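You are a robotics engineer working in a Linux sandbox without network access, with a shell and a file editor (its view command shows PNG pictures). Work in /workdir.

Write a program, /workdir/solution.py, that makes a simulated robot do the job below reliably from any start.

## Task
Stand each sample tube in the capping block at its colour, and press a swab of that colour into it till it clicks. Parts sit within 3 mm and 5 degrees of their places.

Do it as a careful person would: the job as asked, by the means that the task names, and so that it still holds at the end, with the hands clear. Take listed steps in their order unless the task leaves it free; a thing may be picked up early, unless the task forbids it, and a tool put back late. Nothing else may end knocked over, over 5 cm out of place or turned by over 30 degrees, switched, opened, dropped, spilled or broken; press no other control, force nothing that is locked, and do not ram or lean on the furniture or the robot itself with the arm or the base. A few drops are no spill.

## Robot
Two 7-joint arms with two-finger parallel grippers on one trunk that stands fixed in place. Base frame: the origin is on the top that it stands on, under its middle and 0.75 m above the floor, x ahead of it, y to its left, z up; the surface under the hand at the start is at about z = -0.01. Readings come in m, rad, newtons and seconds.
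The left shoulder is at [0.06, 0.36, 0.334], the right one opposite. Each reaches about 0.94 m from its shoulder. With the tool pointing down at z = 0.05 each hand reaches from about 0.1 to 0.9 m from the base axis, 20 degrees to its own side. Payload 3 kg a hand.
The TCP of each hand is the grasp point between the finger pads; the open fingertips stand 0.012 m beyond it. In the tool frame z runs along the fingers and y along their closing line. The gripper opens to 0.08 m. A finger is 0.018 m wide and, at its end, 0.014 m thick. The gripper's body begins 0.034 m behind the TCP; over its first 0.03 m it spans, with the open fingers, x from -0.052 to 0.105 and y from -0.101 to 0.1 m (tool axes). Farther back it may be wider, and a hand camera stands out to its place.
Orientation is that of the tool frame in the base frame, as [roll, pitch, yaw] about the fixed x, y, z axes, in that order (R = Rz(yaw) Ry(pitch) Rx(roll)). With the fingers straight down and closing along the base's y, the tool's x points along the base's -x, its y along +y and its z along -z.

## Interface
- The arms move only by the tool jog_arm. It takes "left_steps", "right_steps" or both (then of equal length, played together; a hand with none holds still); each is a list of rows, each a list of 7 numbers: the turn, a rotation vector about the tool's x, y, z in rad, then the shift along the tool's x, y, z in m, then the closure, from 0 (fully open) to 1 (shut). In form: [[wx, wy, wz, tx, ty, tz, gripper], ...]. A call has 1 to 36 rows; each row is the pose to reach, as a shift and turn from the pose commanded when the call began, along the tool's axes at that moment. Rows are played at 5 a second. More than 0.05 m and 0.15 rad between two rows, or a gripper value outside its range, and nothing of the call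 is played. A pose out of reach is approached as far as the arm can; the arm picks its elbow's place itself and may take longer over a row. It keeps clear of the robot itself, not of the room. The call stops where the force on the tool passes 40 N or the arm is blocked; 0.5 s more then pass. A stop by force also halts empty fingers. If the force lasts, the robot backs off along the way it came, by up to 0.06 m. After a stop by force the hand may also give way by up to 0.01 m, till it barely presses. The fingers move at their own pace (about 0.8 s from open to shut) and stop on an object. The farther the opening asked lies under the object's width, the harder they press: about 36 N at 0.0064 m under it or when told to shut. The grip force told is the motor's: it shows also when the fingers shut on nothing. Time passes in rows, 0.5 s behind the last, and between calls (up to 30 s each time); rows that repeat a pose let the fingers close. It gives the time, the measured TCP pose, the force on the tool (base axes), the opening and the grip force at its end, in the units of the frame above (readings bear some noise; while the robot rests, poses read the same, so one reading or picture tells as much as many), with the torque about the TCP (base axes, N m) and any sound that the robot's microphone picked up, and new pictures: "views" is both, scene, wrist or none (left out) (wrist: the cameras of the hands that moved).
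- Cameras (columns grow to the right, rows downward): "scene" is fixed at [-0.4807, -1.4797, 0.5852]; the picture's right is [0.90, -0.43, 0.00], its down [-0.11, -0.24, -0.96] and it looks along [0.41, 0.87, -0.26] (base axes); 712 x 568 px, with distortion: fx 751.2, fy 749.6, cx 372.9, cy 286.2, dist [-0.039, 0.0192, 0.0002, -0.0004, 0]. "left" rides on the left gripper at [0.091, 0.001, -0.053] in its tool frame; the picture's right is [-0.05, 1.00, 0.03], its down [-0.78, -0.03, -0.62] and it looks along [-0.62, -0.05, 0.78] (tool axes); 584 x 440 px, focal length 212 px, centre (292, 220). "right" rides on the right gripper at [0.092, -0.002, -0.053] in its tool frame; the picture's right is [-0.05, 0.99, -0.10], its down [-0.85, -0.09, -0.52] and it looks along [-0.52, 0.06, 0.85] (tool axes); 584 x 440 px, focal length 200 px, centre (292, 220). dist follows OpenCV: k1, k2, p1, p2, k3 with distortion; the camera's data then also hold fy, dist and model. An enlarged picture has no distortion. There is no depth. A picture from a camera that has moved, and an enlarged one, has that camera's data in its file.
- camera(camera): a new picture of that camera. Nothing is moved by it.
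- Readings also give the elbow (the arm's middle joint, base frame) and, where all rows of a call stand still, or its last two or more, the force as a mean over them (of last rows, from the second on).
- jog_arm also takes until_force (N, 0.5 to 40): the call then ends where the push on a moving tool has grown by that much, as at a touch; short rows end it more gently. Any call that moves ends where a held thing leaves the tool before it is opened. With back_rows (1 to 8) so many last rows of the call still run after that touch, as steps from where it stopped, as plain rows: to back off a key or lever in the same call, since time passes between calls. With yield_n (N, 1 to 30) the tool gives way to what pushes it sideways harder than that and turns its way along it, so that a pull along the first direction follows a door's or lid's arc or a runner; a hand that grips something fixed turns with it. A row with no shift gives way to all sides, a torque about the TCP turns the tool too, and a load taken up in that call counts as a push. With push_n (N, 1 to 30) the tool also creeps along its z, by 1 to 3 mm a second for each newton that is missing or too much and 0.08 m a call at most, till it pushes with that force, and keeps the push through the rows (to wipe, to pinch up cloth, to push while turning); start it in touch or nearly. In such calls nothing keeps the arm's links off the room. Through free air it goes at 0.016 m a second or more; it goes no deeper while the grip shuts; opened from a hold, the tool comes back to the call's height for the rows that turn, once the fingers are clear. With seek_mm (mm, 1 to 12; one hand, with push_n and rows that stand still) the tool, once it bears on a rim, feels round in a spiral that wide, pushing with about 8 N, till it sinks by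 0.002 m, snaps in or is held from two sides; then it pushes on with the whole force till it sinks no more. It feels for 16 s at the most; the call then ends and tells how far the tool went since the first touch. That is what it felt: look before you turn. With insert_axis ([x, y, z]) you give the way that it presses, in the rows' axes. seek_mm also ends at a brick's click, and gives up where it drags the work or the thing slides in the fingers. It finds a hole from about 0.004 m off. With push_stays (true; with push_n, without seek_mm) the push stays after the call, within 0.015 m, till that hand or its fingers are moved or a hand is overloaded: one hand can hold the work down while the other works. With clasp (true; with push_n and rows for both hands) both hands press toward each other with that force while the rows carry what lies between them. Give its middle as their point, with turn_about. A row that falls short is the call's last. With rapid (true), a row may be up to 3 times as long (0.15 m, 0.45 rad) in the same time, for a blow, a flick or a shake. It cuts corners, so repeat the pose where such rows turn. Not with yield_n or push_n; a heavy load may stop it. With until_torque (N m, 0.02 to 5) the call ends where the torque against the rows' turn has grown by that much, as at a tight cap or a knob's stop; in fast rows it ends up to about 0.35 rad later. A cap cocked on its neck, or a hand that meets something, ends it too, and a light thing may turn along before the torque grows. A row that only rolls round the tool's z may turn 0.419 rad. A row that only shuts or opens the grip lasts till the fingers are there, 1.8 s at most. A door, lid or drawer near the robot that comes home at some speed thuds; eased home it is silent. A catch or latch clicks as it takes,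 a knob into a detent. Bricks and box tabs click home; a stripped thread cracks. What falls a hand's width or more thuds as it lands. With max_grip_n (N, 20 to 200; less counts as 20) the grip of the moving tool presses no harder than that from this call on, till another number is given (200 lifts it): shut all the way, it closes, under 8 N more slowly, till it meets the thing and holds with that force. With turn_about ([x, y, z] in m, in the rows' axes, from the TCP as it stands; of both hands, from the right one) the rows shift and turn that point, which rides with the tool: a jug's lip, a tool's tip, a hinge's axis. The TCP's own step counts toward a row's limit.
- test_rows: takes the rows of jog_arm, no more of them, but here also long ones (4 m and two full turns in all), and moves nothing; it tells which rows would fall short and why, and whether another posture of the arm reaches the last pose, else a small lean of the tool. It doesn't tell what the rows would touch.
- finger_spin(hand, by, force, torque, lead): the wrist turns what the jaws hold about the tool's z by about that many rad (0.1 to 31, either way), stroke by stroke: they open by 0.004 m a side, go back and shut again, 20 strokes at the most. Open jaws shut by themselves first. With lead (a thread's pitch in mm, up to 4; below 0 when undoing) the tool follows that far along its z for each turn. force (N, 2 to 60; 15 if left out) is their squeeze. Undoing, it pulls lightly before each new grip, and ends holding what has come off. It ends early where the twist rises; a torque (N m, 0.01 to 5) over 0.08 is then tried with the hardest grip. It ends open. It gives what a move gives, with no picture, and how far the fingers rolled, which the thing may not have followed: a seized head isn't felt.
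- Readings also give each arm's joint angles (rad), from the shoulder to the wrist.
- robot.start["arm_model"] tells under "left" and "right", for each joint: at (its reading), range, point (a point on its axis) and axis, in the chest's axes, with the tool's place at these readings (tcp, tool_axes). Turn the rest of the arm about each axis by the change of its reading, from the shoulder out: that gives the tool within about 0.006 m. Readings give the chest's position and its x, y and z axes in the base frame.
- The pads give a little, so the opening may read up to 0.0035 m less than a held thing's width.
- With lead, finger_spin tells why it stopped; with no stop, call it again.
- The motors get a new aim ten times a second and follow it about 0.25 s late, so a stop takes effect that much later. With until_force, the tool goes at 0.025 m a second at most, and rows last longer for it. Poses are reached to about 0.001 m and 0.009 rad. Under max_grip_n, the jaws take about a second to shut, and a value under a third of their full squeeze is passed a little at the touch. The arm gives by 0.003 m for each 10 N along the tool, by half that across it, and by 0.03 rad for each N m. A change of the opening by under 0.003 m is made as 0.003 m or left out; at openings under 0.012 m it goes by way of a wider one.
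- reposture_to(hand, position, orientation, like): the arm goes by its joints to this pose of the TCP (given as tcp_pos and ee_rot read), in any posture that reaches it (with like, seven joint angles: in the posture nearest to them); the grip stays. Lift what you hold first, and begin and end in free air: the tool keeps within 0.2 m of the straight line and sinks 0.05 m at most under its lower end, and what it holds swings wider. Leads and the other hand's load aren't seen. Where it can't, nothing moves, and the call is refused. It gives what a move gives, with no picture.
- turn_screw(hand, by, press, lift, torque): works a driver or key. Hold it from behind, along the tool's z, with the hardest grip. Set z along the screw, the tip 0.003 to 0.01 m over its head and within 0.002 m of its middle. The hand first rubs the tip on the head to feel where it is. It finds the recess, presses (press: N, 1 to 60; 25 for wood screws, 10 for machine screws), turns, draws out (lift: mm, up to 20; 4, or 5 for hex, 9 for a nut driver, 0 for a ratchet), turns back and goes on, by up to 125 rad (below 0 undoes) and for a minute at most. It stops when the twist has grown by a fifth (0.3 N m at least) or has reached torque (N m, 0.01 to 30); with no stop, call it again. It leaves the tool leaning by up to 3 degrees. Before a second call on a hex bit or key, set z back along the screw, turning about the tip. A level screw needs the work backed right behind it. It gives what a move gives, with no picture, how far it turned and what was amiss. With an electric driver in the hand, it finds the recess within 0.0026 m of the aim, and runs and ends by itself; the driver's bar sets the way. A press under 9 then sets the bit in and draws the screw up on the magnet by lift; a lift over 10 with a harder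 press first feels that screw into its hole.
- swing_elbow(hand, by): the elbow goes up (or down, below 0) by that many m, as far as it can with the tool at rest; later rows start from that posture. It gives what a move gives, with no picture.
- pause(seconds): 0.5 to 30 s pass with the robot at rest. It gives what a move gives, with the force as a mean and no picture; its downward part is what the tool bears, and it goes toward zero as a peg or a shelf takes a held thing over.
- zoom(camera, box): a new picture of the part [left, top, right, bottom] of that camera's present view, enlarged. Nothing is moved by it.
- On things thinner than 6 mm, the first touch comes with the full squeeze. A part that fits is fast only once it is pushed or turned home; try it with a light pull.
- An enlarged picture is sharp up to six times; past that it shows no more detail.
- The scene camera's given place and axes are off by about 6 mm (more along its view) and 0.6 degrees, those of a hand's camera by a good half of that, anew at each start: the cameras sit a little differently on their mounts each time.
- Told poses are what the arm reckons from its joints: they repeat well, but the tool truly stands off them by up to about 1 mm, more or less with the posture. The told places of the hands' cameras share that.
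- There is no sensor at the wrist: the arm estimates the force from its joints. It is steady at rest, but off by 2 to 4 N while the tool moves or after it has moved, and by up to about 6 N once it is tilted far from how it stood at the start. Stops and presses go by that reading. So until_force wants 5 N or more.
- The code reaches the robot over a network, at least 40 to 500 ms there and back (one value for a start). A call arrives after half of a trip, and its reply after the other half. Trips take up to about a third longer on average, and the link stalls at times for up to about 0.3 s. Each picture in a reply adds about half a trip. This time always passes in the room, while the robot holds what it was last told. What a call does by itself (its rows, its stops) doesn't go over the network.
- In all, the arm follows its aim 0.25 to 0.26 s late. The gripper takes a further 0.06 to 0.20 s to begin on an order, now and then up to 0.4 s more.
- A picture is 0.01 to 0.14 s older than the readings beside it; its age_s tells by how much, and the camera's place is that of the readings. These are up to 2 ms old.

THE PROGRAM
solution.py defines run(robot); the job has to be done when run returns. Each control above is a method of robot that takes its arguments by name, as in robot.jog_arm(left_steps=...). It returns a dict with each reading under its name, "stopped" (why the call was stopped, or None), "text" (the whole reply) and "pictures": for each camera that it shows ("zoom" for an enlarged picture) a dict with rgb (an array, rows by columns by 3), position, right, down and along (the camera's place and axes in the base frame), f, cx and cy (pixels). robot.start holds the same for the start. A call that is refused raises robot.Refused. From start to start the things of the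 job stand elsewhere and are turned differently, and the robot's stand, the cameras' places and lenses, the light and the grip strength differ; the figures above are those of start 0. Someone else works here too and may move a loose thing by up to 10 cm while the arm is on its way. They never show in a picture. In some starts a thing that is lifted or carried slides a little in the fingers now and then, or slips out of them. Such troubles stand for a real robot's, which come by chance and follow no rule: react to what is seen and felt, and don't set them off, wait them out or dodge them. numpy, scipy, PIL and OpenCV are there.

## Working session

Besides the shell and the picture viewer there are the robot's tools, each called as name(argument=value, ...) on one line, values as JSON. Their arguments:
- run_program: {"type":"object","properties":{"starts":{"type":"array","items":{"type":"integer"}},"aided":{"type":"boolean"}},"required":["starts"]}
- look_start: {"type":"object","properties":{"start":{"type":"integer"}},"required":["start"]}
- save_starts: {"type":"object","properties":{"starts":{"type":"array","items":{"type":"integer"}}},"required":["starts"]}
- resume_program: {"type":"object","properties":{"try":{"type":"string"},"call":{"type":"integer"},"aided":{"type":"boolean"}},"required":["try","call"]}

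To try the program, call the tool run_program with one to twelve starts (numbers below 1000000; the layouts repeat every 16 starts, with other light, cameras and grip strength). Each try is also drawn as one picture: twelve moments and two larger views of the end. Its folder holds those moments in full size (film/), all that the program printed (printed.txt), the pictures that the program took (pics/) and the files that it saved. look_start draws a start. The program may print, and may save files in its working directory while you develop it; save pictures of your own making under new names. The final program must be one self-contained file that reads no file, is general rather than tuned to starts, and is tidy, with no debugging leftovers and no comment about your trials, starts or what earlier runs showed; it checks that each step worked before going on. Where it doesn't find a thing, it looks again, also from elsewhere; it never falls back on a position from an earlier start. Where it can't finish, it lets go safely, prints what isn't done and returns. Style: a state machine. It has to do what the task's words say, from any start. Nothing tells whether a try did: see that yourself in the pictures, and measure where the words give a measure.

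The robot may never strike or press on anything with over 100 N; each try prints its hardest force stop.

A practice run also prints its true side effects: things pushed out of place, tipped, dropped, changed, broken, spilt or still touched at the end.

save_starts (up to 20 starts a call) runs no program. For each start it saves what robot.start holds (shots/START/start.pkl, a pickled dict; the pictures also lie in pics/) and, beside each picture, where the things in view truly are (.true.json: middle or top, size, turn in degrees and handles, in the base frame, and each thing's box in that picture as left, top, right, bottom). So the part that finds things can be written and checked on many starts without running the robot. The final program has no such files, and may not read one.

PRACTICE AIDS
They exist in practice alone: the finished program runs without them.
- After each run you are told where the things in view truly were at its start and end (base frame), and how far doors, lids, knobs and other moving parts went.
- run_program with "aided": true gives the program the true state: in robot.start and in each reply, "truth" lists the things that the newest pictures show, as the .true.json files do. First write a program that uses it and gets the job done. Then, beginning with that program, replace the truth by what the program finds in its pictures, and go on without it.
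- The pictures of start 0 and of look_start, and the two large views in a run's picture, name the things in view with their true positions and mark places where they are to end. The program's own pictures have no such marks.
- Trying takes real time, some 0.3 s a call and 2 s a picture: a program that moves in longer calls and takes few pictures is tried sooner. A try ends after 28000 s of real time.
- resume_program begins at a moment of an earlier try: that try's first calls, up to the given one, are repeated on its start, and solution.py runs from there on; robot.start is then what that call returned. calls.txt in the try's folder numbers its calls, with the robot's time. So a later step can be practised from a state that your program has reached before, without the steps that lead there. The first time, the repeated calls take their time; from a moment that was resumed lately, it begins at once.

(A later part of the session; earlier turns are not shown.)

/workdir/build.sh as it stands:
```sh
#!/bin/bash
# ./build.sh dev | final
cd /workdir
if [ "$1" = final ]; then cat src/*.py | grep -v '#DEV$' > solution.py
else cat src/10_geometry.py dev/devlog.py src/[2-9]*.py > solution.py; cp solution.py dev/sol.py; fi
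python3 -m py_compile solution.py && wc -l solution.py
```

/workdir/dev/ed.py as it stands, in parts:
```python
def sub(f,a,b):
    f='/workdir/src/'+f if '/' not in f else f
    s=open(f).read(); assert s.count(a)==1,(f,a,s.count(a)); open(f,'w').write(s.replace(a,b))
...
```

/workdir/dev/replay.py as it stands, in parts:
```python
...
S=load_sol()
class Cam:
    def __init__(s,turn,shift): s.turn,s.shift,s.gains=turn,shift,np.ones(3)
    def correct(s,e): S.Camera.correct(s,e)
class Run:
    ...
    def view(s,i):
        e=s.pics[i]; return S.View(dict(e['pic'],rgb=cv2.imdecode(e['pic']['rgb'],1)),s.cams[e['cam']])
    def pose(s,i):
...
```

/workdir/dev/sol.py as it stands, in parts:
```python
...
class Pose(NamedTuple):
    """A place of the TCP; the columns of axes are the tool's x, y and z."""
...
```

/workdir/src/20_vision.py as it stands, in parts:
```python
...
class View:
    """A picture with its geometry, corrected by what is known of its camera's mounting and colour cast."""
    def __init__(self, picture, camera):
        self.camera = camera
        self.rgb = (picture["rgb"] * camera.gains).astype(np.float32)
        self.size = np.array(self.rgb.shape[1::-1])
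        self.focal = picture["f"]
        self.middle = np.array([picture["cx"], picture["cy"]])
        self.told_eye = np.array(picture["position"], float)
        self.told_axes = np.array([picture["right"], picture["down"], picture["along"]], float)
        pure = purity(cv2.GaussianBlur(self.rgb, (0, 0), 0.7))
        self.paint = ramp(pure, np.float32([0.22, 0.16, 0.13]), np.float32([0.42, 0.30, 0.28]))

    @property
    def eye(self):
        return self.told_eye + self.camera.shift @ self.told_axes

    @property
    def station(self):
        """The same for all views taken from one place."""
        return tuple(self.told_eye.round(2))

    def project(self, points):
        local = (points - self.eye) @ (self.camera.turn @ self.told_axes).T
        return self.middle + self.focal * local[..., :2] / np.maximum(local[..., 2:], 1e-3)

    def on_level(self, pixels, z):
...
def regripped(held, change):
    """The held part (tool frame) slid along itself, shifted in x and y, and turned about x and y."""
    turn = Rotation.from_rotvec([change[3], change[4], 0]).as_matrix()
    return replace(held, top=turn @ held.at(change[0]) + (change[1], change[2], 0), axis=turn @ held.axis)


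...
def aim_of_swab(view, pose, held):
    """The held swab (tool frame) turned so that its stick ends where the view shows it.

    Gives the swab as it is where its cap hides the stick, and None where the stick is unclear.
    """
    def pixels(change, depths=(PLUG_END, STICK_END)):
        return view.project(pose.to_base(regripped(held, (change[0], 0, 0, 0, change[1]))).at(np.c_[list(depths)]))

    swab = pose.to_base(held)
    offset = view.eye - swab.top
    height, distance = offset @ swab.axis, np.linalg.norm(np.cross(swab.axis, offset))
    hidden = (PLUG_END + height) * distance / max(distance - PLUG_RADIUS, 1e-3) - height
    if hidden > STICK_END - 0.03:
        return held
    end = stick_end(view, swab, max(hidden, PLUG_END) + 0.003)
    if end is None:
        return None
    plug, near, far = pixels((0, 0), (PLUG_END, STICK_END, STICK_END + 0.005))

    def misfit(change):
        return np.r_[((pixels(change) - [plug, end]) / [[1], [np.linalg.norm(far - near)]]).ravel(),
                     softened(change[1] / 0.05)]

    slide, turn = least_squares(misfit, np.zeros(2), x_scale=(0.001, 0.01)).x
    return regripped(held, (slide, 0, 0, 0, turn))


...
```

```bash
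cd /workdir && grep -v "jog_arm\|swing_el\|reposture" runs/021_start100/log.txt | head -120 | cut -c1-200
```

```text
STATE FIND_BLOCK 0.6
  # 3 zoom {'camera': 'left', 'box': [25, 48, 317, 268]}
  # 8 zoom {'camera': 'right', 'box': [256, 70, 561, 300]}
  # 11 zoom {'camera': 'scene', 'box': [35, 80, 590, 522]}
blocks [array([0.1805, 0.0583, 0.036 ]), array([0.1834, 0.0424, 0.036 ]), array([0.1846, 0.0389, 0.036 ])]
STATE CALIBRATE 0.8
  drift 0.011
  # 15 zoom {'camera': 'left', 'box': [206, 0, 569, 273]}
  # 18 zoom {'camera': 'left', 'box': [177, 101, 400, 270]}
  drift 0.071
  drift 0.022
  # 24 zoom {'camera': 'left', 'box': [96, 0, 389, 221]}
  # 27 zoom {'camera': 'left', 'box': [222, 77, 458, 255]}
calib left Block(centre=array([0.175 , 0.0536, 0.0285]), yaw=-1.6910655716571132, colours=(0, 2, 1, 0, 2, 1)) [0.99 1.   1.   1.  ] [-0.0024  0.0003 -0.0015]
  drift 0.03
  # 36 zoom {'camera': 'right', 'box': [139, 0, 418, 210]}
  # 39 zoom {'camera': 'right', 'box': [203, 116, 429, 286]}
  # 43 zoom {'camera': 'right', 'box': [183, 22, 461, 231]}
  # 46 zoom {'camera': 'right', 'box': [128, 72, 385, 266]}
calib right Block(centre=array([0.1753, 0.0532, 0.0282]), yaw=-1.6912821831880365, colours=(0, 2, 1, 0, 2, 1)) [1. 1. 1. 1.] [ 0.0062 -0.0018  0.0063]
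STATE SURVEY 3.3
  # 54 zoom {'camera': 'left', 'box': [0, 0, 584, 440]}
  # 55 zoom {'camera': 'left', 'box': [167, 198, 292, 292]}
  # 56 zoom {'camera': 'left', 'box': [0, 165, 117, 253]}
  # 57 zoom {'camera': 'left', 'box': [75, 105, 214, 209]}
  # 58 zoom {'camera': 'left', 'box': [26, 283, 154, 380]}
  # 61 zoom {'camera': 'left', 'box': [0, 0, 584, 440]}
  # 62 zoom {'camera': 'left', 'box': [306, 89, 443, 192]}
  # 63 zoom {'camera': 'left', 'box': [161, 105, 310, 218]}
  # 64 zoom {'camera': 'left', 'box': [120, 250, 236, 338]}
  # 65 zoom {'camera': 'left', 'box': [245, 298, 361, 386]}
  # 66 zoom {'camera': 'left', 'box': [393, 294, 510, 382]}
  # 71 zoom {'camera': 'right', 'box': [0, 0, 584, 440]}
  # 72 zoom {'camera': 'right', 'box': [425, 352, 542, 440]}
  # 73 zoom {'camera': 'right', 'box': [374, 230, 501, 326]}
  # 74 zoom {'camera': 'right', 'box': [237, 352, 354, 440]}
  # 75 zoom {'camera': 'right', 'box': [250, 194, 367, 282]}
  # 78 zoom {'camera': 'right', 'box': [0, 0, 584, 440]}
  # 79 zoom {'camera': 'right', 'box': [290, 131, 458, 258]}
  # 80 zoom {'camera': 'right', 'box': [183, 32, 323, 138]}
  # 81 zoom {'camera': 'right', 'box': [335, 285, 452, 373]}
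  # 82 zoom {'camera': 'right', 'box': [128, 220, 245, 308]}
  # 83 zoom {'camera': 'right', 'box': [0, 184, 117, 272]}
  # 84 zoom {'camera': 'right', 'box': [285, 300, 402, 388]}
cand red tube [ 0.1945 -0.1695  0.0983] 2.03 [ 0.1944 -0.169   0.0983] 0.83
cand green tube [ 0.2455 -0.1815  0.0983] 1.79 [ 0.2447 -0.1808  0.0994] 0.81
cand blue tube [ 0.235  -0.2235  0.0983] 1.33 [ 0.2352 -0.2234  0.0984] 0.67
cand red tube [ 0.175  -0.255   0.0983] 0.78 [ 0.1748 -0.2546  0.0981] 0.6
cand green tube [ 0.184  -0.2115  0.0983] 0.72 [ 0.1846 -0.2118  0.0981] 0.7
cand blue tube [ 0.226  -0.267   0.0983] 0.69 [ 0.2249 -0.2663  0.099 ] 0.51
cand blue swab [0.2695 0.2415 0.1193] 3.29 [0.2696 0.2407 0.1193] 0.87
cand red swab [0.295  0.204  0.1193] 2.58 [0.2945 0.2042 0.1197] 0.96
cand red swab [0.337  0.234  0.1193] 1.68 [0.3374 0.2338 0.1198] 0.93
cand green swab [0.3625 0.198  0.1193] 1.56 [0.3624 0.1976 0.1199] 0.85
cand blue swab [0.313  0.2715 0.1193] 1.53 [0.3125 0.2701 0.1198] 0.99
cand green swab [0.3205 0.168  0.1193] 1.49 [0.3195 0.1679 0.1198] 0.87
cand red swab [ 0.2035 -0.129   0.1193] 0.97 [ 0.2025 -0.1282  0.1192] 0.19
cand red swab [ 0.196  -0.1005  0.1193] 0.69 [ 0.1956 -0.097   0.1192] 0.19
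loose red tube [ 0.1944 -0.169   0.0983] [-0.0004 -0.0001  1.    ] ERR [0.4 0.  0.3] tilt 0.0/0
loose green tube [ 0.2447 -0.1808  0.0994] [ 0.0002 -0.0007  1.    ] ERR [-0.3 -0.8  1.4] tilt 0.0/0
loose blue tube [ 0.2352 -0.2234  0.0984] [-0.0009 -0.0003  1.    ] ERR [ 0.2 -0.4  0.4] tilt 0.1/0
loose red tube [ 0.1748 -0.2546  0.0981] [-0.0005 -0.0003  1.    ] ERR [-0.2 -0.6  0.1] tilt 0.0/0
loose green tube [ 0.1846 -0.2118  0.0981] [-0.0007 -0.0004  1.    ] ERR [-0.4  0.2  0.1] tilt 0.0/0
loose blue tube [ 0.2249 -0.2663  0.099 ] [ 0.     -0.0002  1.    ] ERR [-0.1 -0.3  1. ] tilt 0.0/0
loose blue swab [0.2696 0.2407 0.1193] [-0.0004 -0.0003  1.    ] ERR [-0.3 -0.2  0.3] tilt 0.0/0
loose red swab [0.2945 0.2042 0.1197] [-0.     -0.0003  1.    ] ERR [-0.5 -0.8  0.7] tilt 0.0/0
loose red swab [0.3374 0.2338 0.1198] [ 0.0003 -0.0001  1.    ] ERR [-0.7 -0.2  0.8] tilt 0.0/0
loose green swab [0.3624 0.1976 0.1199] [0.0003 0.     1.    ] ERR [-0.6 -0.4  0.9] tilt 0.0/0
loose blue swab [0.3125 0.2701 0.1198] [0.0004 0.0001 1.    ] ERR [-0.6 -0.9  0.8] tilt 0.0/0
loose green swab [0.3195 0.1679 0.1198] [ 0.0001 -0.0001  1.    ] ERR [-0.5 -1.1  0.8] tilt 0.0/0
STATE CHOOSE 10.9
option left blue tube 1 1.19 [ 0.609  -1.2794  0.0774  0.0576 -0.1396] [ 0.2755 -1.1113  0.0773  0.0641 -0.1405]
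STATE APPROACH 18.8
  drift 0.053
  drift 0.015
  # 93 zoom {'camera': 'left', 'box': [231, 184, 378, 294]}
  upright 0.98
approach blue tube [0.0004 0.0003 0.0002] ERR [0.4 0.  0.5] tilt 0.2/0
STATE GRASP 19.0
STATE CARRY 19.0
STATE STAND_TUBE 19.0
  # 99 zoom {'camera': 'left', 'box': [136, 150, 479, 408]}
  held share 0.95
held [  4.0903   0.2837 -20.2071] [ 0.1415  0.0036 -0.9899] change [ 0.4422  0.2837 -0.0832] 0.21 ERR [0.1 0.9 0.1] tilt 0.3/0
  # 102 zoom {'camera': 'left', 'box': [146, 171, 460, 408]}
  held share 0.93
held [  4.2828   0.3661 -20.8202] [ 0.1448  0.0036 -0.9895] change [ 0.1925  0.0824 -0.613 ] 0.19 ERR [0.3 0.9 0.7] tilt 0.5/0
push 0.8
STATE RELEASE 19.5
STATE CHECK 19.5
  # 106 zoom {'camera': 'left', 'box': [237, 184, 373, 286]}
  upright 0.88
check [-0.0002  0.001   0.0001] [0.0044 0.0016 1.    ] ERR [-0.1 -0.1  0.4] tilt 0.3/0
STATE CHOOSE 19.6
option left green tube 2 0.22 [ 0.5851 -1.3565  0.0771 -0.0398 -0.1396] [ 0.3097 -1.1821  0.0773 -0.0396 -0.1404]
STATE APPROACH 25.0
  # 112 zoom {'camera': 'left', 'box': [229, 184, 377, 295]}
  upright 0.81
approach green tube [0.0001 0.0006 0.0001] ERR [-0.5  1.   0.1] tilt 0.3/0
STATE GRASP 25.2
STATE CARRY 25.2
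STATE STAND_TUBE 25.2
  # 118 zoom {'camera': 'left', 'box': [135, 150, 482, 412]}
  held share 0.86
held [  3.3626  -0.2137 -21.2659] [ 0.1312 -0.0017 -0.9913] change [ 0.3563 -0.2137 -0.3557] 0.16 ERR [-0.1  0.   0.2] tilt 0.2/0
  # 120 zoom {'camera': 'left', 'box': [144, 175, 461, 413]}
  held share 0.86
held [  3.4651   0.083  -21.664 ] [ 0.1351 -0.0027 -0.9908] change [ 0.1025  0.2967 -0.3981] 0.23 ERR [-0.2  1.1  0.8] tilt 0.4/0
  # 122 zoom {'camera': 'left', 'box': [165, 198, 453, 415]}
  held share 0.88
held [  3.8912   0.1247 -22.3303] [ 0.1162 -0.0007 -0.9932] change [ 0.4262  0.0418 -0.6663] 1.1 ERR [-0.3  1.3  1.2] tilt 0.8/1
push 24.8
push 1.5
STATE RELEASE 25.8
STATE CHECK 25.8
  # 126 zoom {'camera': 'left', 'box': [235, 181, 375, 286]}
  upright 0.79
check [-0.0002  0.001   0.    ] [-0.0031  0.0022  1.    ] ERR [0.5 0.2 0.4] tilt 0.2/1
STATE CHOOSE 25.9
option left red tube 0 2.79 [ 0.5457 -1.3223  0.0773 -0.9467 -0.2793] [ 0.243  -1.021   0.0773 -0.3753 -0.2797]
```

```bash
cd /workdir && export OMP_NUM_THREADS=1; python3 - <<'E'
import sys; sys.path.insert(0,'dev')
from replay import *
r=Run('021_start100'); print(r.dir, r.block)
sn=r.L['extra']['snaps']; n0,n1=[(a['n'],b['n']) for a,b in zip(sn,sn[1:]) if a['state']=='SURVEY'][0]
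print(n0,n1)
ids=[i for i,e in enumerate(r.pics) if n0<e['n']<=n1]
for i in ids: v=r.view(i); print(r.pics[i]['n'],v.station,v.told_eye,v.focal)
print({k:(c.shift,c.gains) for k,c in r.cams.items()})
E
```

```text
/workdir/runs/021_start100 Block(centre=array([0.1752, 0.0534, 0.0283]), yaw=-1.6911738774225749, colours=(0, 2, 1, 0, 2, 1))
51 84
54 (0.21, 0.35, 0.45) [0.2149 0.3495 0.4456] 217.5
55 (0.22, 0.35, 0.45) [0.2151 0.3495 0.4457] 1016.2
56 (0.22, 0.35, 0.45) [0.2152 0.3495 0.4457] 1085.7
57 (0.22, 0.35, 0.45) [0.2153 0.3495 0.4457] 913.9
58 (0.22, 0.35, 0.45) [0.2153 0.3495 0.4457] 986.7
61 (0.26, 0.12, 0.45) [0.265  0.1212 0.4461] 217.5
62 (0.27, 0.12, 0.45) [0.2651 0.1214 0.4461] 927.2
63 (0.27, 0.12, 0.45) [0.2651 0.1215 0.4461] 847.0
64 (0.27, 0.12, 0.45) [0.2651 0.1215 0.4461] 1087.6
65 (0.27, 0.12, 0.45) [0.2651 0.1215 0.4461] 1087.6
66 (0.27, 0.12, 0.45) [0.2651 0.1215 0.4461] 1085.7
71 (0.15, -0.28, 0.44) [ 0.1547 -0.2849  0.4435] 214.2
72 (0.15, -0.28, 0.44) [ 0.1546 -0.285   0.4434] 1069.2
73 (0.15, -0.28, 0.44) [ 0.1546 -0.285   0.4434] 981.8
74 (0.15, -0.28, 0.44) [ 0.1547 -0.2849  0.4434] 1069.2
75 (0.15, -0.28, 0.44) [ 0.1547 -0.2849  0.4434] 1069.2
78 (0.26, -0.05, 0.44) [ 0.2602 -0.0475  0.4437] 214.2
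79 (0.26, -0.05, 0.44) [ 0.2601 -0.0474  0.4437] 742.2
80 (0.26, -0.05, 0.44) [ 0.2601 -0.0475  0.4437] 889.2
81 (0.26, -0.05, 0.44) [ 0.2601 -0.0475  0.4437] 1069.2
82 (0.26, -0.05, 0.44) [ 0.2601 -0.0475  0.4437] 1069.2
83 (0.26, -0.05, 0.44) [ 0.2601 -0.0475  0.4437] 1069.2
84 (0.26, -0.05, 0.44) [ 0.2601 -0.0475  0.4437] 1069.2
{'left': (array([-0.0024,  0.0003, -0.0015]), array([0.9925, 1.0021, 1.0055])), 'right': (array([ 0.0062, -0.0018,  0.0063]), array([1.0331, 1.0035, 0.9657])), 'scene': (array([0., 0., 0.]), array([1., 1., 1.]))}
```

```bash
cd /workdir && python3 - <<'E'
import sys; sys.path.insert(0,'dev')
from ed import *
sub('20_vision.py','''    @property
    def station(self):
        """The same for all views taken from one place."""
        return tuple(self.told_eye.round(2))

''','')
sub('20_vision.py','''        self.camera = camera
        self.rgb =''','''        self.camera = camera
        self.station = tuple(camera.mount().position)  # the same for all views taken from one place
        self.rgb =''')
sub('20_vision.py','''    return regripped(held, (slide, 0, 0, 0, turn))
''','''    return regripped(held, (slide, 0, 0, 0, turn)) if abs(turn) < 0.6 else None
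''')
sub('/workdir/dev/replay.py','''    def correct(s,e):''','''    def mount(s): return S.Pose(np.zeros(3),np.eye(3))
    def correct(s,e):''')
sub('/workdir/dev/replay.py','''        e=s.pics[i]; return S.View(dict(e['pic'],rgb=cv2.imdecode(e['pic']['rgb'],1)),s.cams[e['cam']])''','''        e=s.pics[i]; v=S.View(dict(e['pic'],rgb=cv2.imdecode(e['pic']['rgb'],1)),s.cams[e['cam']]); v.station=tuple(e['last'].get(e['cam']+'_tcp_pos',(0,0,0))); return v''')
E
./build.sh dev; export OMP_NUM_THREADS=1; python3 dev/t_first.py 021; timeout 550 python3 dev/t_stray.py 019 021_start111 2>&1 | cut -c1-250
```

```text
1966 solution.py
021_start100 [6, 6] maxerr 1.6 tube:[0.58 0.51] swab:[0.87 0.85 0.19] free 0.53
021_start109 [6, 6] maxerr 2.1 tube:[0.74 0.55] swab:[1. 1.] free 0.52
021_start111 [6, 6] maxerr 3.9 tube:[0.76 0.71] swab:[0.97 0.93 0.27] free 0.53
019_start33 #98 st4 True n=12 6s 
019_start33 #196 st4 True n=12 10s blue tube [ 0.146 -0.131  0.122] ERR [-0.   0.8 -0.9] tilt 0.4/1
019_start33 #312 st4 True n=12 12s red tube [0.169 0.168 0.04 ] ERR [-0.8  0.4 -0. ] tilt 90.1/90
019_start33 #434 st4 True n=12 6s 
019_start33 #538 st4 True n=12 19s green swab [0.342 0.272 0.005] ERR [-0.4  0.6 -3.3] tilt 85.8/90
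019_start33 #538 st10 True n=12 20s green swab [0.341 0.272 0.005] ERR [-1.1  0.4  1. ] tilt 89.7/90
019_start33 #638 st4 True n=12 14s green swab [0.342 0.271 0.006] ERR [ 1.7  3.1 -3.7] tilt 84.2/90
019_start33 #703 st4 True n=12 13s green swab [ 0.335 -0.033  0.004] ERR [-1.4  1.8  0.7] tilt 91.1/90
019_start33 #810 st4 True n=12 7s 
019_start37 #108 st4 True n=12 14s 
019_start37 #192 st4 True n=12 14s 
019_start37 #284 st4 False n=11 50s red tube [0.312 0.206 0.131] ERR [-0.2  0.3  0.3] tilt 0.5/0
019_start37 #284 st10 True n=12 20s red tube [0.312 0.207 0.129] ERR [-0.1  0.5 -1.6] tilt 0.5/0
019_start37 #404 st4 False n=12 37s red swab [0.463 0.214 0.005] ERR [-0.4 -0.2  0.6] tilt 89.3/90; red tube [0.312 0.206 0.131] ERR [-0.3  0.1  0.3] tilt 0.3/0
019_start37 #468 st4 False n=12 37s red swab [0.447 0.181 0.005] ERR [-0.6  0.2  1.6] tilt 90.5/90; red tube [0.312 0.206 0.131] ERR [-0.4  0.2  0.1] tilt 0.3/0
019_start37 #514 st4 False n=12 34s red swab [0.446 0.128 0.006] ERR [-0.4  0.3  2.1] tilt 90.6/90; red tube [0.312 0.206 0.131] ERR [-0.4  0.1  0.4] tilt 0.4/0
019_start37 #624 st4 False n=12 30s red tube [0.312 0.206 0.131] ERR [-0.3  0.3  0.3] tilt 0.5/0
019_start37 #721 st4 False n=12 38s green swab [0.455 0.075 0.004] ERR [-0.  -0.9 -0.7] tilt 89.7/90; red tube [0.311 0.206 0.131] ERR [-0.5  0.2  0.2] tilt 0.2/0
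019_start37 #856 st4 False n=12 32s red tube [0.312 0.206 0.131] ERR [-0.3  0.2  0.1] tilt 0.2/0
019_start37 #938 st4 False n=12 35s red tube [0.312 0.206 0.131] ERR [-0.3  0.3  0.2] tilt 0.1/0
019_start37 #1013 st4 True n=12 13s red tube [0.312 0.206 0.131] ERR [-0.3 -0.5 -0. ] tilt 0.2/0
019_start37 #1097 st4 False n=12 31s red tube [0.311 0.206 0.131] ERR [-0.4 -0.6  0.3] tilt 0.4/0
019_start39 #93 st4 True n=12 7s 
019_start39 #172 st4 False n=12 19s 
019_start39 #172 st10 True n=12 12s 
019_start39 #311 st4 True n=12 6s 
019_start39 #398 st4 True n=12 13s red swab [ 0.181 -0.3    0.003] ERR [-0.8  0.3  1.2] tilt 102.3/101
019_start39 #398 st10 True n=12 18s red swab [ 0.185 -0.296  0.008] ERR [-0.5 -5.8 -5.5] tilt 89.9/101
019_start39 #543 st4 False n=12 30s red swab [ 0.209 -0.314  0.005] ERR [-68.2  36.8  -7.6] tilt 90.2/101
019_start39 #543 st10 False n=12 41s red swab [ 0.21  -0.312  0.005] ERR [-71.9  31.6  -8. ] tilt 89.9/101
019_start39 #714 st4 False n=12 32s red swab [ 0.209 -0.313  0.006] ERR [-68.8  34.7  -6.1] tilt 90.8/101
019_start39 #774 st4 False n=12 26s red swab [ 0.209 -0.314  0.006] ERR [-69.   34.3  -7.1] tilt 90.3/101
019_start39 #774 st10 False n=12 38s red swab [ 0.21  -0.313  0.007] ERR [-68.9  33.3  -6. ] tilt 90.1/101
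019_start40 #97 st4 True n=12 7s 
019_start40 #182 st4 True n=12 7s 
019_start40 #276 st4 True n=12 8s 
019_start40 #366 st4 True n=12 13s blue swab [ 0.102 -0.122  0.014] ERR [ 0.  -0.  -1.4] tilt 89.5/90
019_start40 #473 st4 True n=12 14s blue swab [ 0.102 -0.123  0.014] ERR [ 0.1 -0.4 -1.4] tilt 89.8/90
019_start40 #571 st4 True n=12 14s blue swab [ 0.102 -0.123  0.014] ERR [ 0.6  0.6 -0.5] tilt 90.5/90
019_start40 #636 st4 True n=12 15s blue swab [ 0.102 -0.122  0.014] ERR [-0.3 -0.4 -1.4] tilt 89.7/90
019_start41 #96 st4 True n=12 6s 
019_start41 #183 st4 True n=12 6s 
019_start41 #280 st4 True n=12 7s 
019_start41 #366 st4 True n=12 7s 
019_start41 #464 st4 True n=12 7s 
019_start41 #562 st4 False n=12 26s 
019_start42 #148 st4 True n=12 7s 
019_start42 #148 st10 True n=12 10s 
019_start42 #272 st4 True n=12 6s 
019_start42 #272 st10 True n=12 11s 
019_start42 #413 st4 True n=12 6s 
019_start42 #494 st4 True n=12 7s 
019_start42 #589 st4 True n=12 15s green swab [0.309 0.08  0.125] ERR [-0.  1. -2.] tilt 0.4/0
019_start42 #690 st4 False n=12 22s 
```

```bash
cd /workdir && ./build.sh final && awk 'length>120' solution.py; grep -n -i "truth\|log(\|EXTRA\|open(\|DEV" solution.py; python3 -m pyflakes solution.py 2>&1 | head; cp solution.py /tmp/final_027.py; rm -rf /tmp/src_027; cp -r src /tmp/src_027
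```

```text
1884 solution.py
212:    levels = np.log(cv2.GaussianBlur(rgb, (0, 0), blur) + 8)
636:    levels = np.log(sample(view.rgb, view.project(part.at(depths) + offsets * side)) + 8)
python3.13: No module named pyflakes
```

run_program(starts=[112,113,114,115,116,117,118,119,120,121,122,123])

```text
start 112: the program ran to its end; ended at 703 s after 343 calls; force stops 0; side effects: none; picture: runs/027_start112/film.png
truly, at the start (base frame, m): red sample tube middle [0.335, -0.315, 0.046], turned 54.0 degrees; blue sample tube middle [0.333, -0.271, 0.046], turned 4.0 degrees; green sample tube middle [0.283, -0.317, 0.046], turned -173.0 degrees; red sample tube middle [0.281, -0.273, 0.046], turned 66.0 degrees; blue sample tube middle [0.336, -0.359, 0.046], turned -13.0 degrees; green sample tube middle [0.284, -0.361, 0.046], turned -88.0 degrees; red capped swab middle [0.125, 0.171, 0.062], turned -128.0 degrees; blue capped swab middle [0.192, 0.155, 0.062], turned -128.0 degrees; green capped swab middle [0.105, 0.21, 0.062], turned 116.0 degrees; red capped swab middle [0.171, 0.195, 0.062], turned -152.0 degrees; blue capped swab middle [0.145, 0.132, 0.062], turned 82.0 degrees; green capped swab middle [0.151, 0.234, 0.062], turned 57.0 degrees; leaflet middle [0.622, -0.048, 0.123], turned -90.0 degrees; white tube holder middle [0.309, -0.316, 0.004], turned -88.0 degrees; taped carton of sample tubes middle [0.616, 0.389, 0.07], turned -92.0 degrees
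truly, at the end (base frame, m): red sample tube middle [0.228, 0.005, 0.046], turned 55.0 degrees; blue sample tube middle [0.229, -0.036, 0.046], turned -6.0 degrees; green sample tube middle [0.229, -0.075, 0.046], turned -173.0 degrees; red sample tube middle [0.23, -0.115, 0.046], turned 67.0 degrees; blue sample tube middle [0.23, -0.154, 0.046], turned -15.0 degrees; green sample tube middle [0.231, -0.195, 0.046], turned -88.0 degrees; red capped swab middle [0.228, 0.005, 0.066], turned -150.0 degrees; blue capped swab middle [0.23, -0.154, 0.066], turned -150.0 degrees; green capped swab middle [0.229, -0.075, 0.066], turned 96.0 degrees; red capped swab middle [0.23, -0.115, 0.066], turned -174.0 degrees; blue capped swab middle [0.229, -0.036, 0.066], turned 62.0 degrees; green capped swab middle [0.231, -0.195, 0.066], turned 127.0 degrees
Done: all tubes stand at their colours, and all swabs have clicked.

start 113: the program ran to its end; ended at 659 s after 414 calls; force stops 0; side effects: none; picture: runs/027_start113/film.png
truly, at the start (base frame, m): red sample tube middle [0.159, -0.126, 0.051], turned -12.0 degrees; blue sample tube middle [0.135, -0.163, 0.051], turned -88.0 degrees; green sample tube middle [0.092, -0.135, 0.051], turned -153.0 degrees; red sample tube middle [0.111, -0.2, 0.051], turned 88.0 degrees; blue sample tube middle [0.068, -0.172, 0.051], turned -55.0 degrees; green sample tube middle [0.116, -0.098, 0.051], turned 155.0 degrees; red capped swab middle [0.279, 0.404, 0.067], turned 93.0 degrees; blue capped swab middle [0.229, 0.358, 0.067], turned 174.0 degrees; green capped swab middle [0.227, 0.402, 0.067], turned 103.0 degrees; red capped swab middle [0.283, 0.316, 0.067], turned -93.0 degrees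; blue capped swab middle [0.281, 0.36, 0.067], turned 163.0 degrees; green capped swab middle [0.231, 0.314, 0.067], turned 104.0 degrees; leaflet middle [0.555, 0.154, 0.127], turned -85.0 degrees; taped carton of sample tubes middle [0.568, 0.612, 0.075], turned -88.0 degrees; white swab holder middle [0.255, 0.359, 0.046], turned 93.0 degrees
truly, at the end (base frame, m): red sample tube middle [0.218, 0.232, 0.051], turned -104.0 degrees; blue sample tube middle [0.218, 0.191, 0.051], turned 162.0 degrees; green sample tube middle [0.219, 0.032, 0.051], turned -133.0 degrees; red sample tube middle [0.218, 0.112, 0.051], turned 19.0 degrees; blue sample tube middle [0.219, 0.072, 0.051], turned -25.0 degrees; green sample tube middle [0.219, 0.151, 0.051], turned 146.0 degrees; red capped swab middle [0.218, 0.112, 0.071], turned 85.0 degrees; blue capped swab middle [0.219, 0.072, 0.071], turned 154.0 degrees; green capped swab middle [0.219, 0.032, 0.071], turned 63.0 degrees; red capped swab middle [0.218, 0.232, 0.071], turned -93.0 degrees; blue capped swab middle [0.218, 0.191, 0.071], turned 164.0 degrees; green capped swab middle [0.219, 0.151, 0.071], turned 106.0 degrees
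Done: all tubes stand at their colours, and all swabs have clicked.

start 114: the program ran to its end; ended at 548 s after 326 calls; force stops 0; side effects: none; picture: runs/027_start114/film.png
truly, at the start (base frame, m): red sample tube middle [0.435, 0.464, 0.046], turned 80.0 degrees; blue sample tube middle [0.397, 0.5, 0.046], turned 175.0 degrees; green sample tube middle [0.374, 0.4, 0.046], turned 171.0 degrees; red sample tube middle [0.404, 0.432, 0.046], turned -74.0 degrees; blue sample tube middle [0.366, 0.468, 0.046], turned 0.0 degrees; green sample tube middle [0.336, 0.436, 0.046], turned -31.0 degrees; red capped swab middle [0.181, 0.066, 0.062], turned 156.0 degrees; blue capped swab middle [0.146, -0.03, 0.062], turned 53.0 degrees; green capped swab middle [0.113, 0.01, 0.062], turned 48.0 degrees; red capped swab middle [0.18, -0.002, 0.062], turned 43.0 degrees; blue capped swab middle [0.147, 0.038, 0.062], turned -141.0 degrees; green capped swab middle [0.214, 0.026, 0.062], turned 84.0 degrees; leaflet middle [0.557, 0.076, 0.123], turned -135.0 degrees; white tube holder middle [0.385, 0.45, 0.004], turned -133.0 degrees; taped carton of sample tubes middle [0.923, 0.258, 0.07], turned -139.0 degrees
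truly, at the end (base frame, m): red sample tube middle [0.378, 0.277, 0.046], turned 50.0 degrees; blue sample tube middle [0.349, 0.25, 0.046], turned 125.0 degrees; green sample tube middle [0.321, 0.222, 0.046], turned 172.0 degrees; red sample tube middle [0.291, 0.194, 0.046], turned -73.0 degrees; blue sample tube middle [0.262, 0.166, 0.046], turned -112.0 degrees; green sample tube middle [0.233, 0.139, 0.046], turned -114.0 degrees; red capped swab middle [0.291, 0.194, 0.067], turned 148.0 degrees; blue capped swab middle [0.349, 0.25, 0.067], turned 134.0 degrees; green capped swab middle [0.233, 0.139, 0.067], turned 40.0 degrees; red capped swab middle [0.378, 0.278, 0.067], turned 104.0 degrees; blue capped swab middle [0.262, 0.166, 0.067], turned -143.0 degrees; green capped swab middle [0.321, 0.222, 0.067], turned 82.0 degrees
Done: all tubes stand at their colours, and all swabs have clicked.

start 115: the program ran to its end; ended at 588 s after 363 calls; force stops 0; side effects: none; picture: runs/027_start115/film.png
truly, at the start (base frame, m): red sample tube middle [0.319, -0.288, 0.055], turned 48.0 degrees; blue sample tube middle [0.267, -0.285, 0.055], turned 24.0 degrees; green sample tube middle [0.27, -0.241, 0.055], turned 118.0 degrees; red sample tube middle [0.322, -0.244, 0.055], turned 7.0 degrees; blue sample tube middle [0.272, -0.197, 0.055], turned -136.0 degrees; green sample tube middle [0.324, -0.2, 0.055], turned 105.0 degrees; red capped swab middle [0.279, 0.259, 0.071], turned 14.0 degrees; blue capped swab middle [0.232, 0.185, 0.071], turned 166.0 degrees; green capped swab middle [0.235, 0.287, 0.071], turned 112.0 degrees; red capped swab middle [0.255, 0.222, 0.071], turned -48.0 degrees; blue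 capped swab middle [0.212, 0.25, 0.071], turned -167.0 degrees; green capped swab middle [0.188, 0.213, 0.071], turned 57.0 degrees; leaflet middle [0.568, -0.102, 0.132], turned -88.0 degrees; white tube holder middle [0.296, -0.242, 0.013], turned 87.0 degrees; taped carton of sample tubes middle [0.508, 0.448, 0.079], turned -73.0 degrees; white swab holder middle [0.233, 0.236, 0.05], turned 57.0 degrees
truly, at the end (base frame, m): red sample tube middle [0.159, 0.084, 0.055], turned 47.0 degrees; blue sample tube middle [0.16, 0.044, 0.055], turned 24.0 degrees; green sample tube middle [0.161, 0.003, 0.055], turned 117.0 degrees; red sample tube middle [0.162, -0.036, 0.055], turned 8.0 degrees; blue sample tube middle [0.164, -0.075, 0.055], turned -145.0 degrees; green sample tube middle [0.165, -0.115, 0.055], turned 96.0 degrees; red capped swab middle [0.159, 0.084, 0.076], turned 35.0 degrees; blue capped swab middle [0.16, 0.044, 0.076], turned -173.0 degrees; green capped swab middle [0.165, -0.115, 0.076], turned 131.0 degrees; red capped swab middle [0.162, -0.036, 0.076], turned -48.0 degrees; blue capped swab middle [0.164, -0.076, 0.076], turned -128.0 degrees; green capped swab middle [0.161, 0.003, 0.076], turned 59.0 degrees
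Done: all tubes stand at their colours, and all swabs have clicked.

start 116: the program ran to its end; ended at 631 s after 352 calls; force stops 0; side effects: none; picture: runs/027_start116/film.png
truly, at the start (base frame, m): red sample tube middle [0.175, -0.254, 0.048], turned -177.0 degrees; blue sample tube middle [0.225, -0.266, 0.048], turned -86.0 degrees; green sample tube middle [0.185, -0.212, 0.048], turned 139.0 degrees; red sample tube middle [0.194, -0.169, 0.048], turned -14.0 degrees; blue sample tube middle [0.235, -0.223, 0.048], turned -13.0 degrees; green sample tube middle [0.245, -0.18, 0.048], turned -121.0 degrees; red capped swab middle [0.295, 0.205, 0.064], turned 145.0 degrees; blue capped swab middle [0.27, 0.241, 0.064], turned 27.0 degrees; green capped swab middle [0.363, 0.198, 0.064], turned 89.0 degrees; red capped swab middle [0.338, 0.234, 0.064], turned -72.0 degrees; blue capped swab middle [0.313, 0.271, 0.064], turned 73.0 degrees; green capped swab middle [0.32, 0.169, 0.064], turned -49.0 degrees; leaflet middle [0.541, -0.091, 0.125], turned -96.0 degrees; taped carton of sample tubes middle [0.599, 0.477, 0.072], turned -91.0 degrees; white swab holder middle [0.316, 0.22, 0.043], turned 125.0 degrees
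truly, at the end (base frame, m): red sample tube middle [0.173, 0.033, 0.048], turned -156.0 degrees; blue sample tube middle [0.169, -0.005, 0.048], turned -85.0 degrees; green sample tube middle [0.178, 0.074, 0.048], turned 150.0 degrees; red sample tube middle [0.187, 0.153, 0.048], turned 35.0 degrees; blue sample tube middle [0.182, 0.113, 0.048], turned -5.0 degrees; green sample tube middle [0.163, -0.045, 0.048], turned -120.0 degrees; red capped swab middle [0.173, 0.033, 0.068], turned 155.0 degrees; blue capped swab middle [0.169, -0.005, 0.068], turned 27.0 degrees; green capped swab middle [0.178, 0.074, 0.068], turned 98.0 degrees; red capped swab middle [0.187, 0.153, 0.068], turned -53.0 degrees; blue capped swab middle [0.182, 0.113, 0.068], turned 71.0 degrees; green capped swab middle [0.163, -0.045, 0.068], turned -34.0 degrees
Done: all tubes stand at their colours, and all swabs have clicked.

start 117: the program ran to its end; ended at 567 s after 355 calls; force stops 0; side effects: none; picture: runs/027_start117/film.png
truly, at the start (base frame, m): red sample tube middle [0.54, 0.294, 0.051], turned 81.0 degrees; blue sample tube middle [0.532, 0.346, 0.051], turned 161.0 degrees; green sample tube middle [0.496, 0.288, 0.051], turned -44.0 degrees; red sample tube middle [0.488, 0.339, 0.051], turned -173.0 degrees; blue sample tube middle [0.453, 0.281, 0.051], turned 123.0 degrees; green sample tube middle [0.445, 0.332, 0.051], turned 95.0 degrees; red capped swab middle [0.204, 0.011, 0.067], turned -146.0 degrees; blue capped swab middle [0.269, -0.008, 0.067], turned 152.0 degrees; green capped swab middle [0.233, -0.033, 0.067], turned 48.0 degrees; red capped swab middle [0.277, 0.06, 0.067], turned 0.0 degrees; blue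 capped swab middle [0.241, 0.035, 0.067], turned 80.0 degrees; green capped swab middle [0.306, 0.016, 0.067], turned 35.0 degrees; leaflet middle [0.57, -0.003, 0.128], turned -140.0 degrees; white tube holder middle [0.492, 0.313, 0.009], turned -171.0 degrees; white swab holder middle [0.255, 0.014, 0.046], turned -146.0 degrees
truly, at the end (base frame, m): red sample tube middle [0.369, 0.294, 0.051], turned 83.0 degrees; blue sample tube middle [0.342, 0.264, 0.051], turned 140.0 degrees; green sample tube middle [0.314, 0.236, 0.051], turned -33.0 degrees; red sample tube middle [0.287, 0.206, 0.051], turned -143.0 degrees; blue sample tube middle [0.26, 0.176, 0.051], turned 133.0 degrees; green sample tube middle [0.233, 0.148, 0.051], turned 105.0 degrees; red capped swab middle [0.287, 0.206, 0.071], turned -144.0 degrees; blue capped swab middle [0.26, 0.176, 0.071], turned 164.0 degrees; green capped swab middle [0.315, 0.236, 0.071], turned 49.0 degrees; red capped swab middle [0.369, 0.294, 0.071], turned 0.0 degrees; blue capped swab middle [0.342, 0.264, 0.071], turned 81.0 degrees; green capped swab middle [0.233, 0.148, 0.071], turned 45.0 degrees
Done: all tubes stand at their colours, and all swabs have clicked.

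start 118: the program ran to its end; ended at 607 s after 350 calls; force stops 0; side effects: none; picture: runs/027_start118/film.png
truly, at the start (base frame, m): red sample tube middle [0.319, -0.22, 0.055], turned 11.0 degrees; blue sample tube middle [0.268, -0.228, 0.055], turned -11.0 degrees; green sample tube middle [0.326, -0.264, 0.055], turned 61.0 degrees; red sample tube middle [0.275, -0.272, 0.055], turned -69.0 degrees; blue sample tube middle [0.333, -0.307, 0.055], turned -164.0 degrees; green sample tube middle [0.281, -0.315, 0.055], turned -137.0 degrees; red capped swab middle [0.144, 0.241, 0.071], turned 36.0 degrees; blue capped swab middle [0.223, 0.176, 0.071], turned -139.0 degrees; green capped swab middle [0.174, 0.158, 0.071], turned -104.0 degrees; red capped swab middle [0.208, 0.217, 0.071], turned 21.0 degrees; blue capped swab middle [0.193, 0.259, 0.071], turned -19.0 degrees; green capped swab middle [0.159, 0.2, 0.071], turned 54.0 degrees; leaflet middle [0.567, -0.067, 0.132], turned -81.0 degrees; taped carton of sample tubes middle [0.55, 0.441, 0.079], turned -94.0 degrees; white tube holder middle [0.3, -0.268, 0.013], turned -81.0 degrees
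truly, at the end (base frame, m): red sample tube middle [0.192, 0.057, 0.055], turned 10.0 degrees; blue sample tube middle [0.192, 0.017, 0.055], turned -12.0 degrees; green sample tube middle [0.194, -0.023, 0.055], turned 53.0 degrees; red sample tube middle [0.197, -0.063, 0.055], turned -69.0 degrees; blue sample tube middle [0.197, -0.104, 0.055], turned -165.0 degrees; green sample tube middle [0.2, -0.143, 0.055], turned -137.0 degrees; red capped swab middle [0.197, -0.063, 0.075], turned 17.0 degrees; blue capped swab middle [0.192, 0.017, 0.075], turned -139.0 degrees; green capped swab middle [0.194, -0.024, 0.075], turned -115.0 degrees; red capped swab middle [0.192, 0.057, 0.075], turned 13.0 degrees; blue capped swab middle [0.197, -0.104, 0.075], turned 42.0 degrees; green capped swab middle [0.2, -0.143, 0.075], turned 104.0 degrees
Done: all tubes stand at their colours, and all swabs have clicked.

start 119: the program ran to its end; ended at 598 s after 356 calls; force stops 0; side effects: none; picture: runs/027_start119/film.png
truly, at the start (base frame, m): red sample tube middle [0.309, 0.31, 0.05], turned 134.0 degrees; blue sample tube middle [0.257, 0.307, 0.05], turned 128.0 degrees; green sample tube middle [0.312, 0.266, 0.05], turned -82.0 degrees; red sample tube middle [0.262, 0.219, 0.05], turned 117.0 degrees; blue sample tube middle [0.314, 0.222, 0.05], turned 140.0 degrees; green sample tube middle [0.26, 0.263, 0.05], turned 110.0 degrees; red capped swab middle [0.251, -0.244, 0.066], turned -134.0 degrees; blue capped swab middle [0.236, -0.33, 0.066], turned -27.0 degrees; green capped swab middle [0.287, -0.34, 0.066], turned -128.0 degrees; red capped swab middle [0.243, -0.287, 0.066], turned 17.0 degrees; blue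 capped swab middle [0.295, -0.296, 0.066], turned 124.0 degrees; green capped swab middle [0.302, -0.253, 0.066], turned -176.0 degrees; taped carton of sample tubes middle [0.634, 0.443, 0.074], turned -97.0 degrees; leaflet middle [0.553, 0.022, 0.127], turned -97.0 degrees; white swab holder middle [0.269, -0.292, 0.045], turned -100.0 degrees
truly, at the end (base frame, m): red sample tube middle [0.207, -0.028, 0.05], turned 135.0 degrees; blue sample tube middle [0.205, -0.068, 0.05], turned 136.0 degrees; green sample tube middle [0.21, 0.012, 0.05], turned -83.0 degrees; red sample tube middle [0.216, 0.092, 0.05], turned 117.0 degrees; blue sample tube middle [0.213, 0.052, 0.05], turned 140.0 degrees; green sample tube middle [0.202, -0.107, 0.05], turned 101.0 degrees; red capped swab middle [0.216, 0.092, 0.07], turned -124.0 degrees; blue capped swab middle [0.205, -0.068, 0.07], turned -28.0 degrees; green capped swab middle [0.202, -0.107, 0.07], turned -126.0 degrees; red capped swab middle [0.207, -0.028, 0.07], turned 17.0 degrees; blue capped swab middle [0.213, 0.052, 0.07], turned 123.0 degrees; green capped swab middle [0.21, 0.012, 0.07], turned -175.0 degrees
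Done: all tubes stand at their colours, and all swabs have clicked.

start 120: the program ran to its end; ended at 600 s after 367 calls; force stops 0; side effects: none; picture: runs/027_start120/film.png
truly, at the start (base frame, m): red sample tube middle [0.255, 0.408, 0.055], turned -108.0 degrees; blue sample tube middle [0.205, 0.396, 0.055], turned 10.0 degrees; green sample tube middle [0.266, 0.366, 0.055], turned 62.0 degrees; red sample tube middle [0.226, 0.311, 0.055], turned 143.0 degrees; blue sample tube middle [0.276, 0.323, 0.055], turned 110.0 degrees; green sample tube middle [0.215, 0.353, 0.055], turned 21.0 degrees; red capped swab middle [0.086, -0.226, 0.071], turned -63.0 degrees; blue capped swab middle [0.133, -0.203, 0.071], turned -63.0 degrees; green capped swab middle [0.046, -0.148, 0.071], turned -113.0 degrees; red capped swab middle [0.113, -0.163, 0.071], turned -83.0 degrees; blue capped swab middle [0.066, -0.187, 0.071], turned -63.0 degrees; green capped swab middle [0.093, -0.124, 0.071], turned 18.0 degrees; leaflet middle [0.57, -0.059, 0.131], turned -93.0 degrees; taped carton of sample tubes middle [0.646, 0.531, 0.079], turned -98.0 degrees; white tube holder middle [0.24, 0.359, 0.013], turned -76.0 degrees
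truly, at the end (base frame, m): red sample tube middle [0.213, 0.065, 0.055], turned -138.0 degrees; blue sample tube middle [0.211, 0.025, 0.055], turned -39.0 degrees; green sample tube middle [0.218, 0.104, 0.055], turned 51.0 degrees; red sample tube middle [0.224, 0.184, 0.055], turned 143.0 degrees; blue sample tube middle [0.22, 0.145, 0.055], turned 108.0 degrees; green sample tube middle [0.207, -0.015, 0.055], turned 11.0 degrees; red capped swab middle [0.213, 0.065, 0.075], turned -83.0 degrees; blue capped swab middle [0.22, 0.145, 0.075], turned 165.0 degrees; green capped swab middle [0.218, 0.104, 0.075], turned -82.0 degrees; red capped swab middle [0.224, 0.184, 0.075], turned 106.0 degrees; blue capped swab middle [0.211, 0.025, 0.075], turned -42.0 degrees; green capped swab middle [0.207, -0.015, 0.075], turned 37.0 degrees
Done: all tubes stand at their colours, and all swabs have clicked.

start 121: the program ran to its end; ended at 633 s after 381 calls; force stops 0; side effects: none; picture: runs/027_start121/film.png
truly, at the start (base frame, m): blue sample tube middle [0.204, -0.003, 0.048], turned 49.0 degrees; red sample tube middle [0.175, -0.065, 0.048], turned -67.0 degrees; blue sample tube middle [0.133, -0.077, 0.048], turned 43.0 degrees; red capped swab middle [0.401, 0.134, 0.064], turned 4.0 degrees; blue capped swab middle [0.431, 0.217, 0.064], turned -113.0 degrees; green capped swab middle [0.45, 0.116, 0.064], turned -37.0 degrees; red capped swab middle [0.465, 0.158, 0.064], turned -33.0 degrees; blue capped swab middle [0.416, 0.176, 0.064], turned 20.0 degrees; green capped swab middle [0.48, 0.199, 0.064], turned 157.0 degrees; leaflet middle [0.573, 0.001, 0.125], turned -140.0 degrees; white swab holder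 middle [0.44, 0.167, 0.043], turned -110.0 degrees
truly, at the end (base frame, m): red sample tube middle [0.328, 0.265, 0.048], turned -127.0 degrees; blue sample tube middle [0.299, 0.237, 0.048], turned 49.0 degrees; green sample tube middle [0.185, 0.124, 0.048], turned 108.0 degrees; red sample tube middle [0.242, 0.181, 0.048], turned -66.0 degrees; blue sample tube middle [0.213, 0.153, 0.048], turned 14.0 degrees; green sample tube middle [0.27, 0.208, 0.048], turned 73.0 degrees; red capped swab middle [0.328, 0.265, 0.068], turned -18.0 degrees; blue capped swab middle [0.213, 0.153, 0.068], turned -91.0 degrees; green capped swab middle [0.185, 0.124, 0.068], turned 26.0 degrees; red capped swab middle [0.242, 0.181, 0.068], turned -53.0 degrees; blue capped swab middle [0.299, 0.237, 0.068], turned 50.0 degrees; green capped swab middle [0.27, 0.208, 0.068], turned 127.0 degrees
Done: all tubes stand at their colours, and all swabs have clicked.

start 122: the program ran to its end; ended at 709 s after 411 calls; force stops 0; side effects: none; picture: runs/027_start122/film.png
truly, at the start (base frame, m): red sample tube middle [0.471, 0.351, 0.048], turned 122.0 degrees; blue sample tube middle [0.473, 0.419, 0.048], turned -86.0 degrees; green sample tube middle [0.505, 0.378, 0.048], turned -142.0 degrees; red sample tube middle [0.438, 0.392, 0.048], turned 179.0 degrees; blue sample tube middle [0.436, 0.324, 0.048], turned 50.0 degrees; green sample tube middle [0.404, 0.364, 0.048], turned 46.0 degrees; red capped swab middle [0.252, 0.005, 0.064], turned 71.0 degrees; blue capped swab middle [0.292, -0.028, 0.064], turned -31.0 degrees; green capped swab middle [0.31, 0.072, 0.064], turned 47.0 degrees; red capped swab middle [0.32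, 0.005, 0.064], turned -94.0 degrees; blue capped swab middle [0.281, 0.039, 0.064], turned -140.0 degrees; green capped swab middle [0.349, 0.038, 0.064], turned -28.0 degrees; leaflet middle [0.58, 0.042, 0.124], turned -131.0 degrees; white tube holder middle [0.455, 0.371, 0.006], turned -141.0 degrees; white swab holder middle [0.301, 0.022, 0.043], turned -131.0 degrees; taped carton of sample tubes middle [0.863, 0.325, 0.072], turned -132.0 degrees
truly, at the end (base frame, m): red sample tube middle [0.28, 0.211, 0.048], turned 133.0 degrees; blue sample tube middle [0.253, 0.183, 0.048], turned -137.0 degrees; green sample tube middle [0.225, 0.154, 0.048], turned 169.0 degrees; red sample tube middle [0.362, 0.299, 0.048], turned 137.0 degrees; blue sample tube middle [0.335, 0.27, 0.048], turned 61.0 degrees; green sample tube middle [0.307, 0.241, 0.048], turned 44.0 degrees; red capped swab middle [0.362, 0.299, 0.068], turned 171.0 degrees; blue capped swab middle [0.335, 0.27, 0.068], turned -22.0 degrees; green capped swab middle [0.307, 0.241, 0.068], turned 46.0 degrees; red capped swab middle [0.28, 0.211, 0.068], turned -82.0 degrees; blue capped swab middle [0.253, 0.183, 0.068], turned -129.0 degrees; green capped swab middle [0.225, 0.154, 0.068], turned -9.0 degrees
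Done: all tubes stand at their colours, and all swabs have clicked.

start 123: the program ran to its end; ended at 709 s after 446 calls; force stops 0; side effects: none; picture: runs/027_start123/film.png
truly, at the start (base frame, m): red sample tube middle [0.155, -0.021, 0.055], turned 91.0 degrees; blue sample tube middle [0.116, 0.058, 0.055], turned 115.0 degrees; green sample tube middle [0.201, 0.002, 0.055], turned -14.0 degrees; red sample tube middle [0.135, 0.018, 0.055], turned -138.0 degrees; blue sample tube middle [0.162, 0.081, 0.055], turned 161.0 degrees; green sample tube middle [0.182, 0.041, 0.055], turned -91.0 degrees; red capped swab middle [0.408, -0.516, 0.071], turned -87.0 degrees; blue capped swab middle [0.457, -0.469, 0.071], turned -139.0 degrees; green capped swab middle [0.403, -0.428, 0.071], turned 136.0 degrees; red capped swab middle [0.46, -0.513, 0.071], turned 51.0 degrees; blue capped swab middle [0.405, -0.472, 0.071], turned -87.0 degrees; green capped swab middle [0.455, -0.426, 0.071], turned -10.0 degrees; white swab holder middle [0.431, -0.471, 0.05], turned -87.0 degrees; leaflet middle [0.581, -0.084, 0.132], turned -85.0 degrees; taped carton of sample tubes middle [0.631, 0.303, 0.079], turned -89.0 degrees
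truly, at the end (base frame, m): red sample tube middle [0.278, -0.225, 0.055], turned 91.0 degrees; blue sample tube middle [0.272, -0.146, 0.055], turned 115.0 degrees; green sample tube middle [0.275, -0.185, 0.055], turned -24.0 degrees; red sample tube middle [0.269, -0.106, 0.055], turned -128.0 degrees; blue sample tube middle [0.281, -0.265, 0.055], turned 163.0 degrees; green sample tube middle [0.284, -0.304, 0.055], turned -91.0 degrees; red capped swab middle [0.278, -0.225, 0.076], turned -27.0 degrees; blue capped swab middle [0.281, -0.265, 0.076], turned -140.0 degrees; green capped swab middle [0.275, -0.185, 0.076], turned -173.0 degrees; red capped swab middle [0.269, -0.106, 0.076], turned 121.0 degrees; blue capped swab middle [0.272, -0.146, 0.076], turned 25.0 degrees; green capped swab middle [0.284, -0.304, 0.076], turned -84.0 degrees
CARRY: stopped in row 5 (right hand): the held thing left the tool; the commanded pose is now the measured one
Done: all tubes stand at their colours, and all swabs have clicked.
```

```bash
cd /workdir && ls runs/027_start123; grep -n -i "left the tool\|thud" runs/027_start*/calls.txt | cut -c1-300; sed -n 1,5p runs/027_start123/calls.txt | cut -c1-300; for d in runs/027_start*; do echo $d $(grep -c -i "snap\|click" $d/calls.txt); done
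```

```text
calls.txt
film
film.png
pics
printed.txt
solution.py
1 0.1 s test_rows
2 3.1 s jog_arm
3 3.2 s zoom
4 3.4 s test_rows
5 6.6 s jog_arm
runs/027_start112 0
runs/027_start113 0
runs/027_start114 0
runs/027_start115 0
runs/027_start116 0
runs/027_start117 0
runs/027_start118 0
runs/027_start119 0
runs/027_start120 0
runs/027_start121 0
runs/027_start122 0
runs/027_start123 0
```

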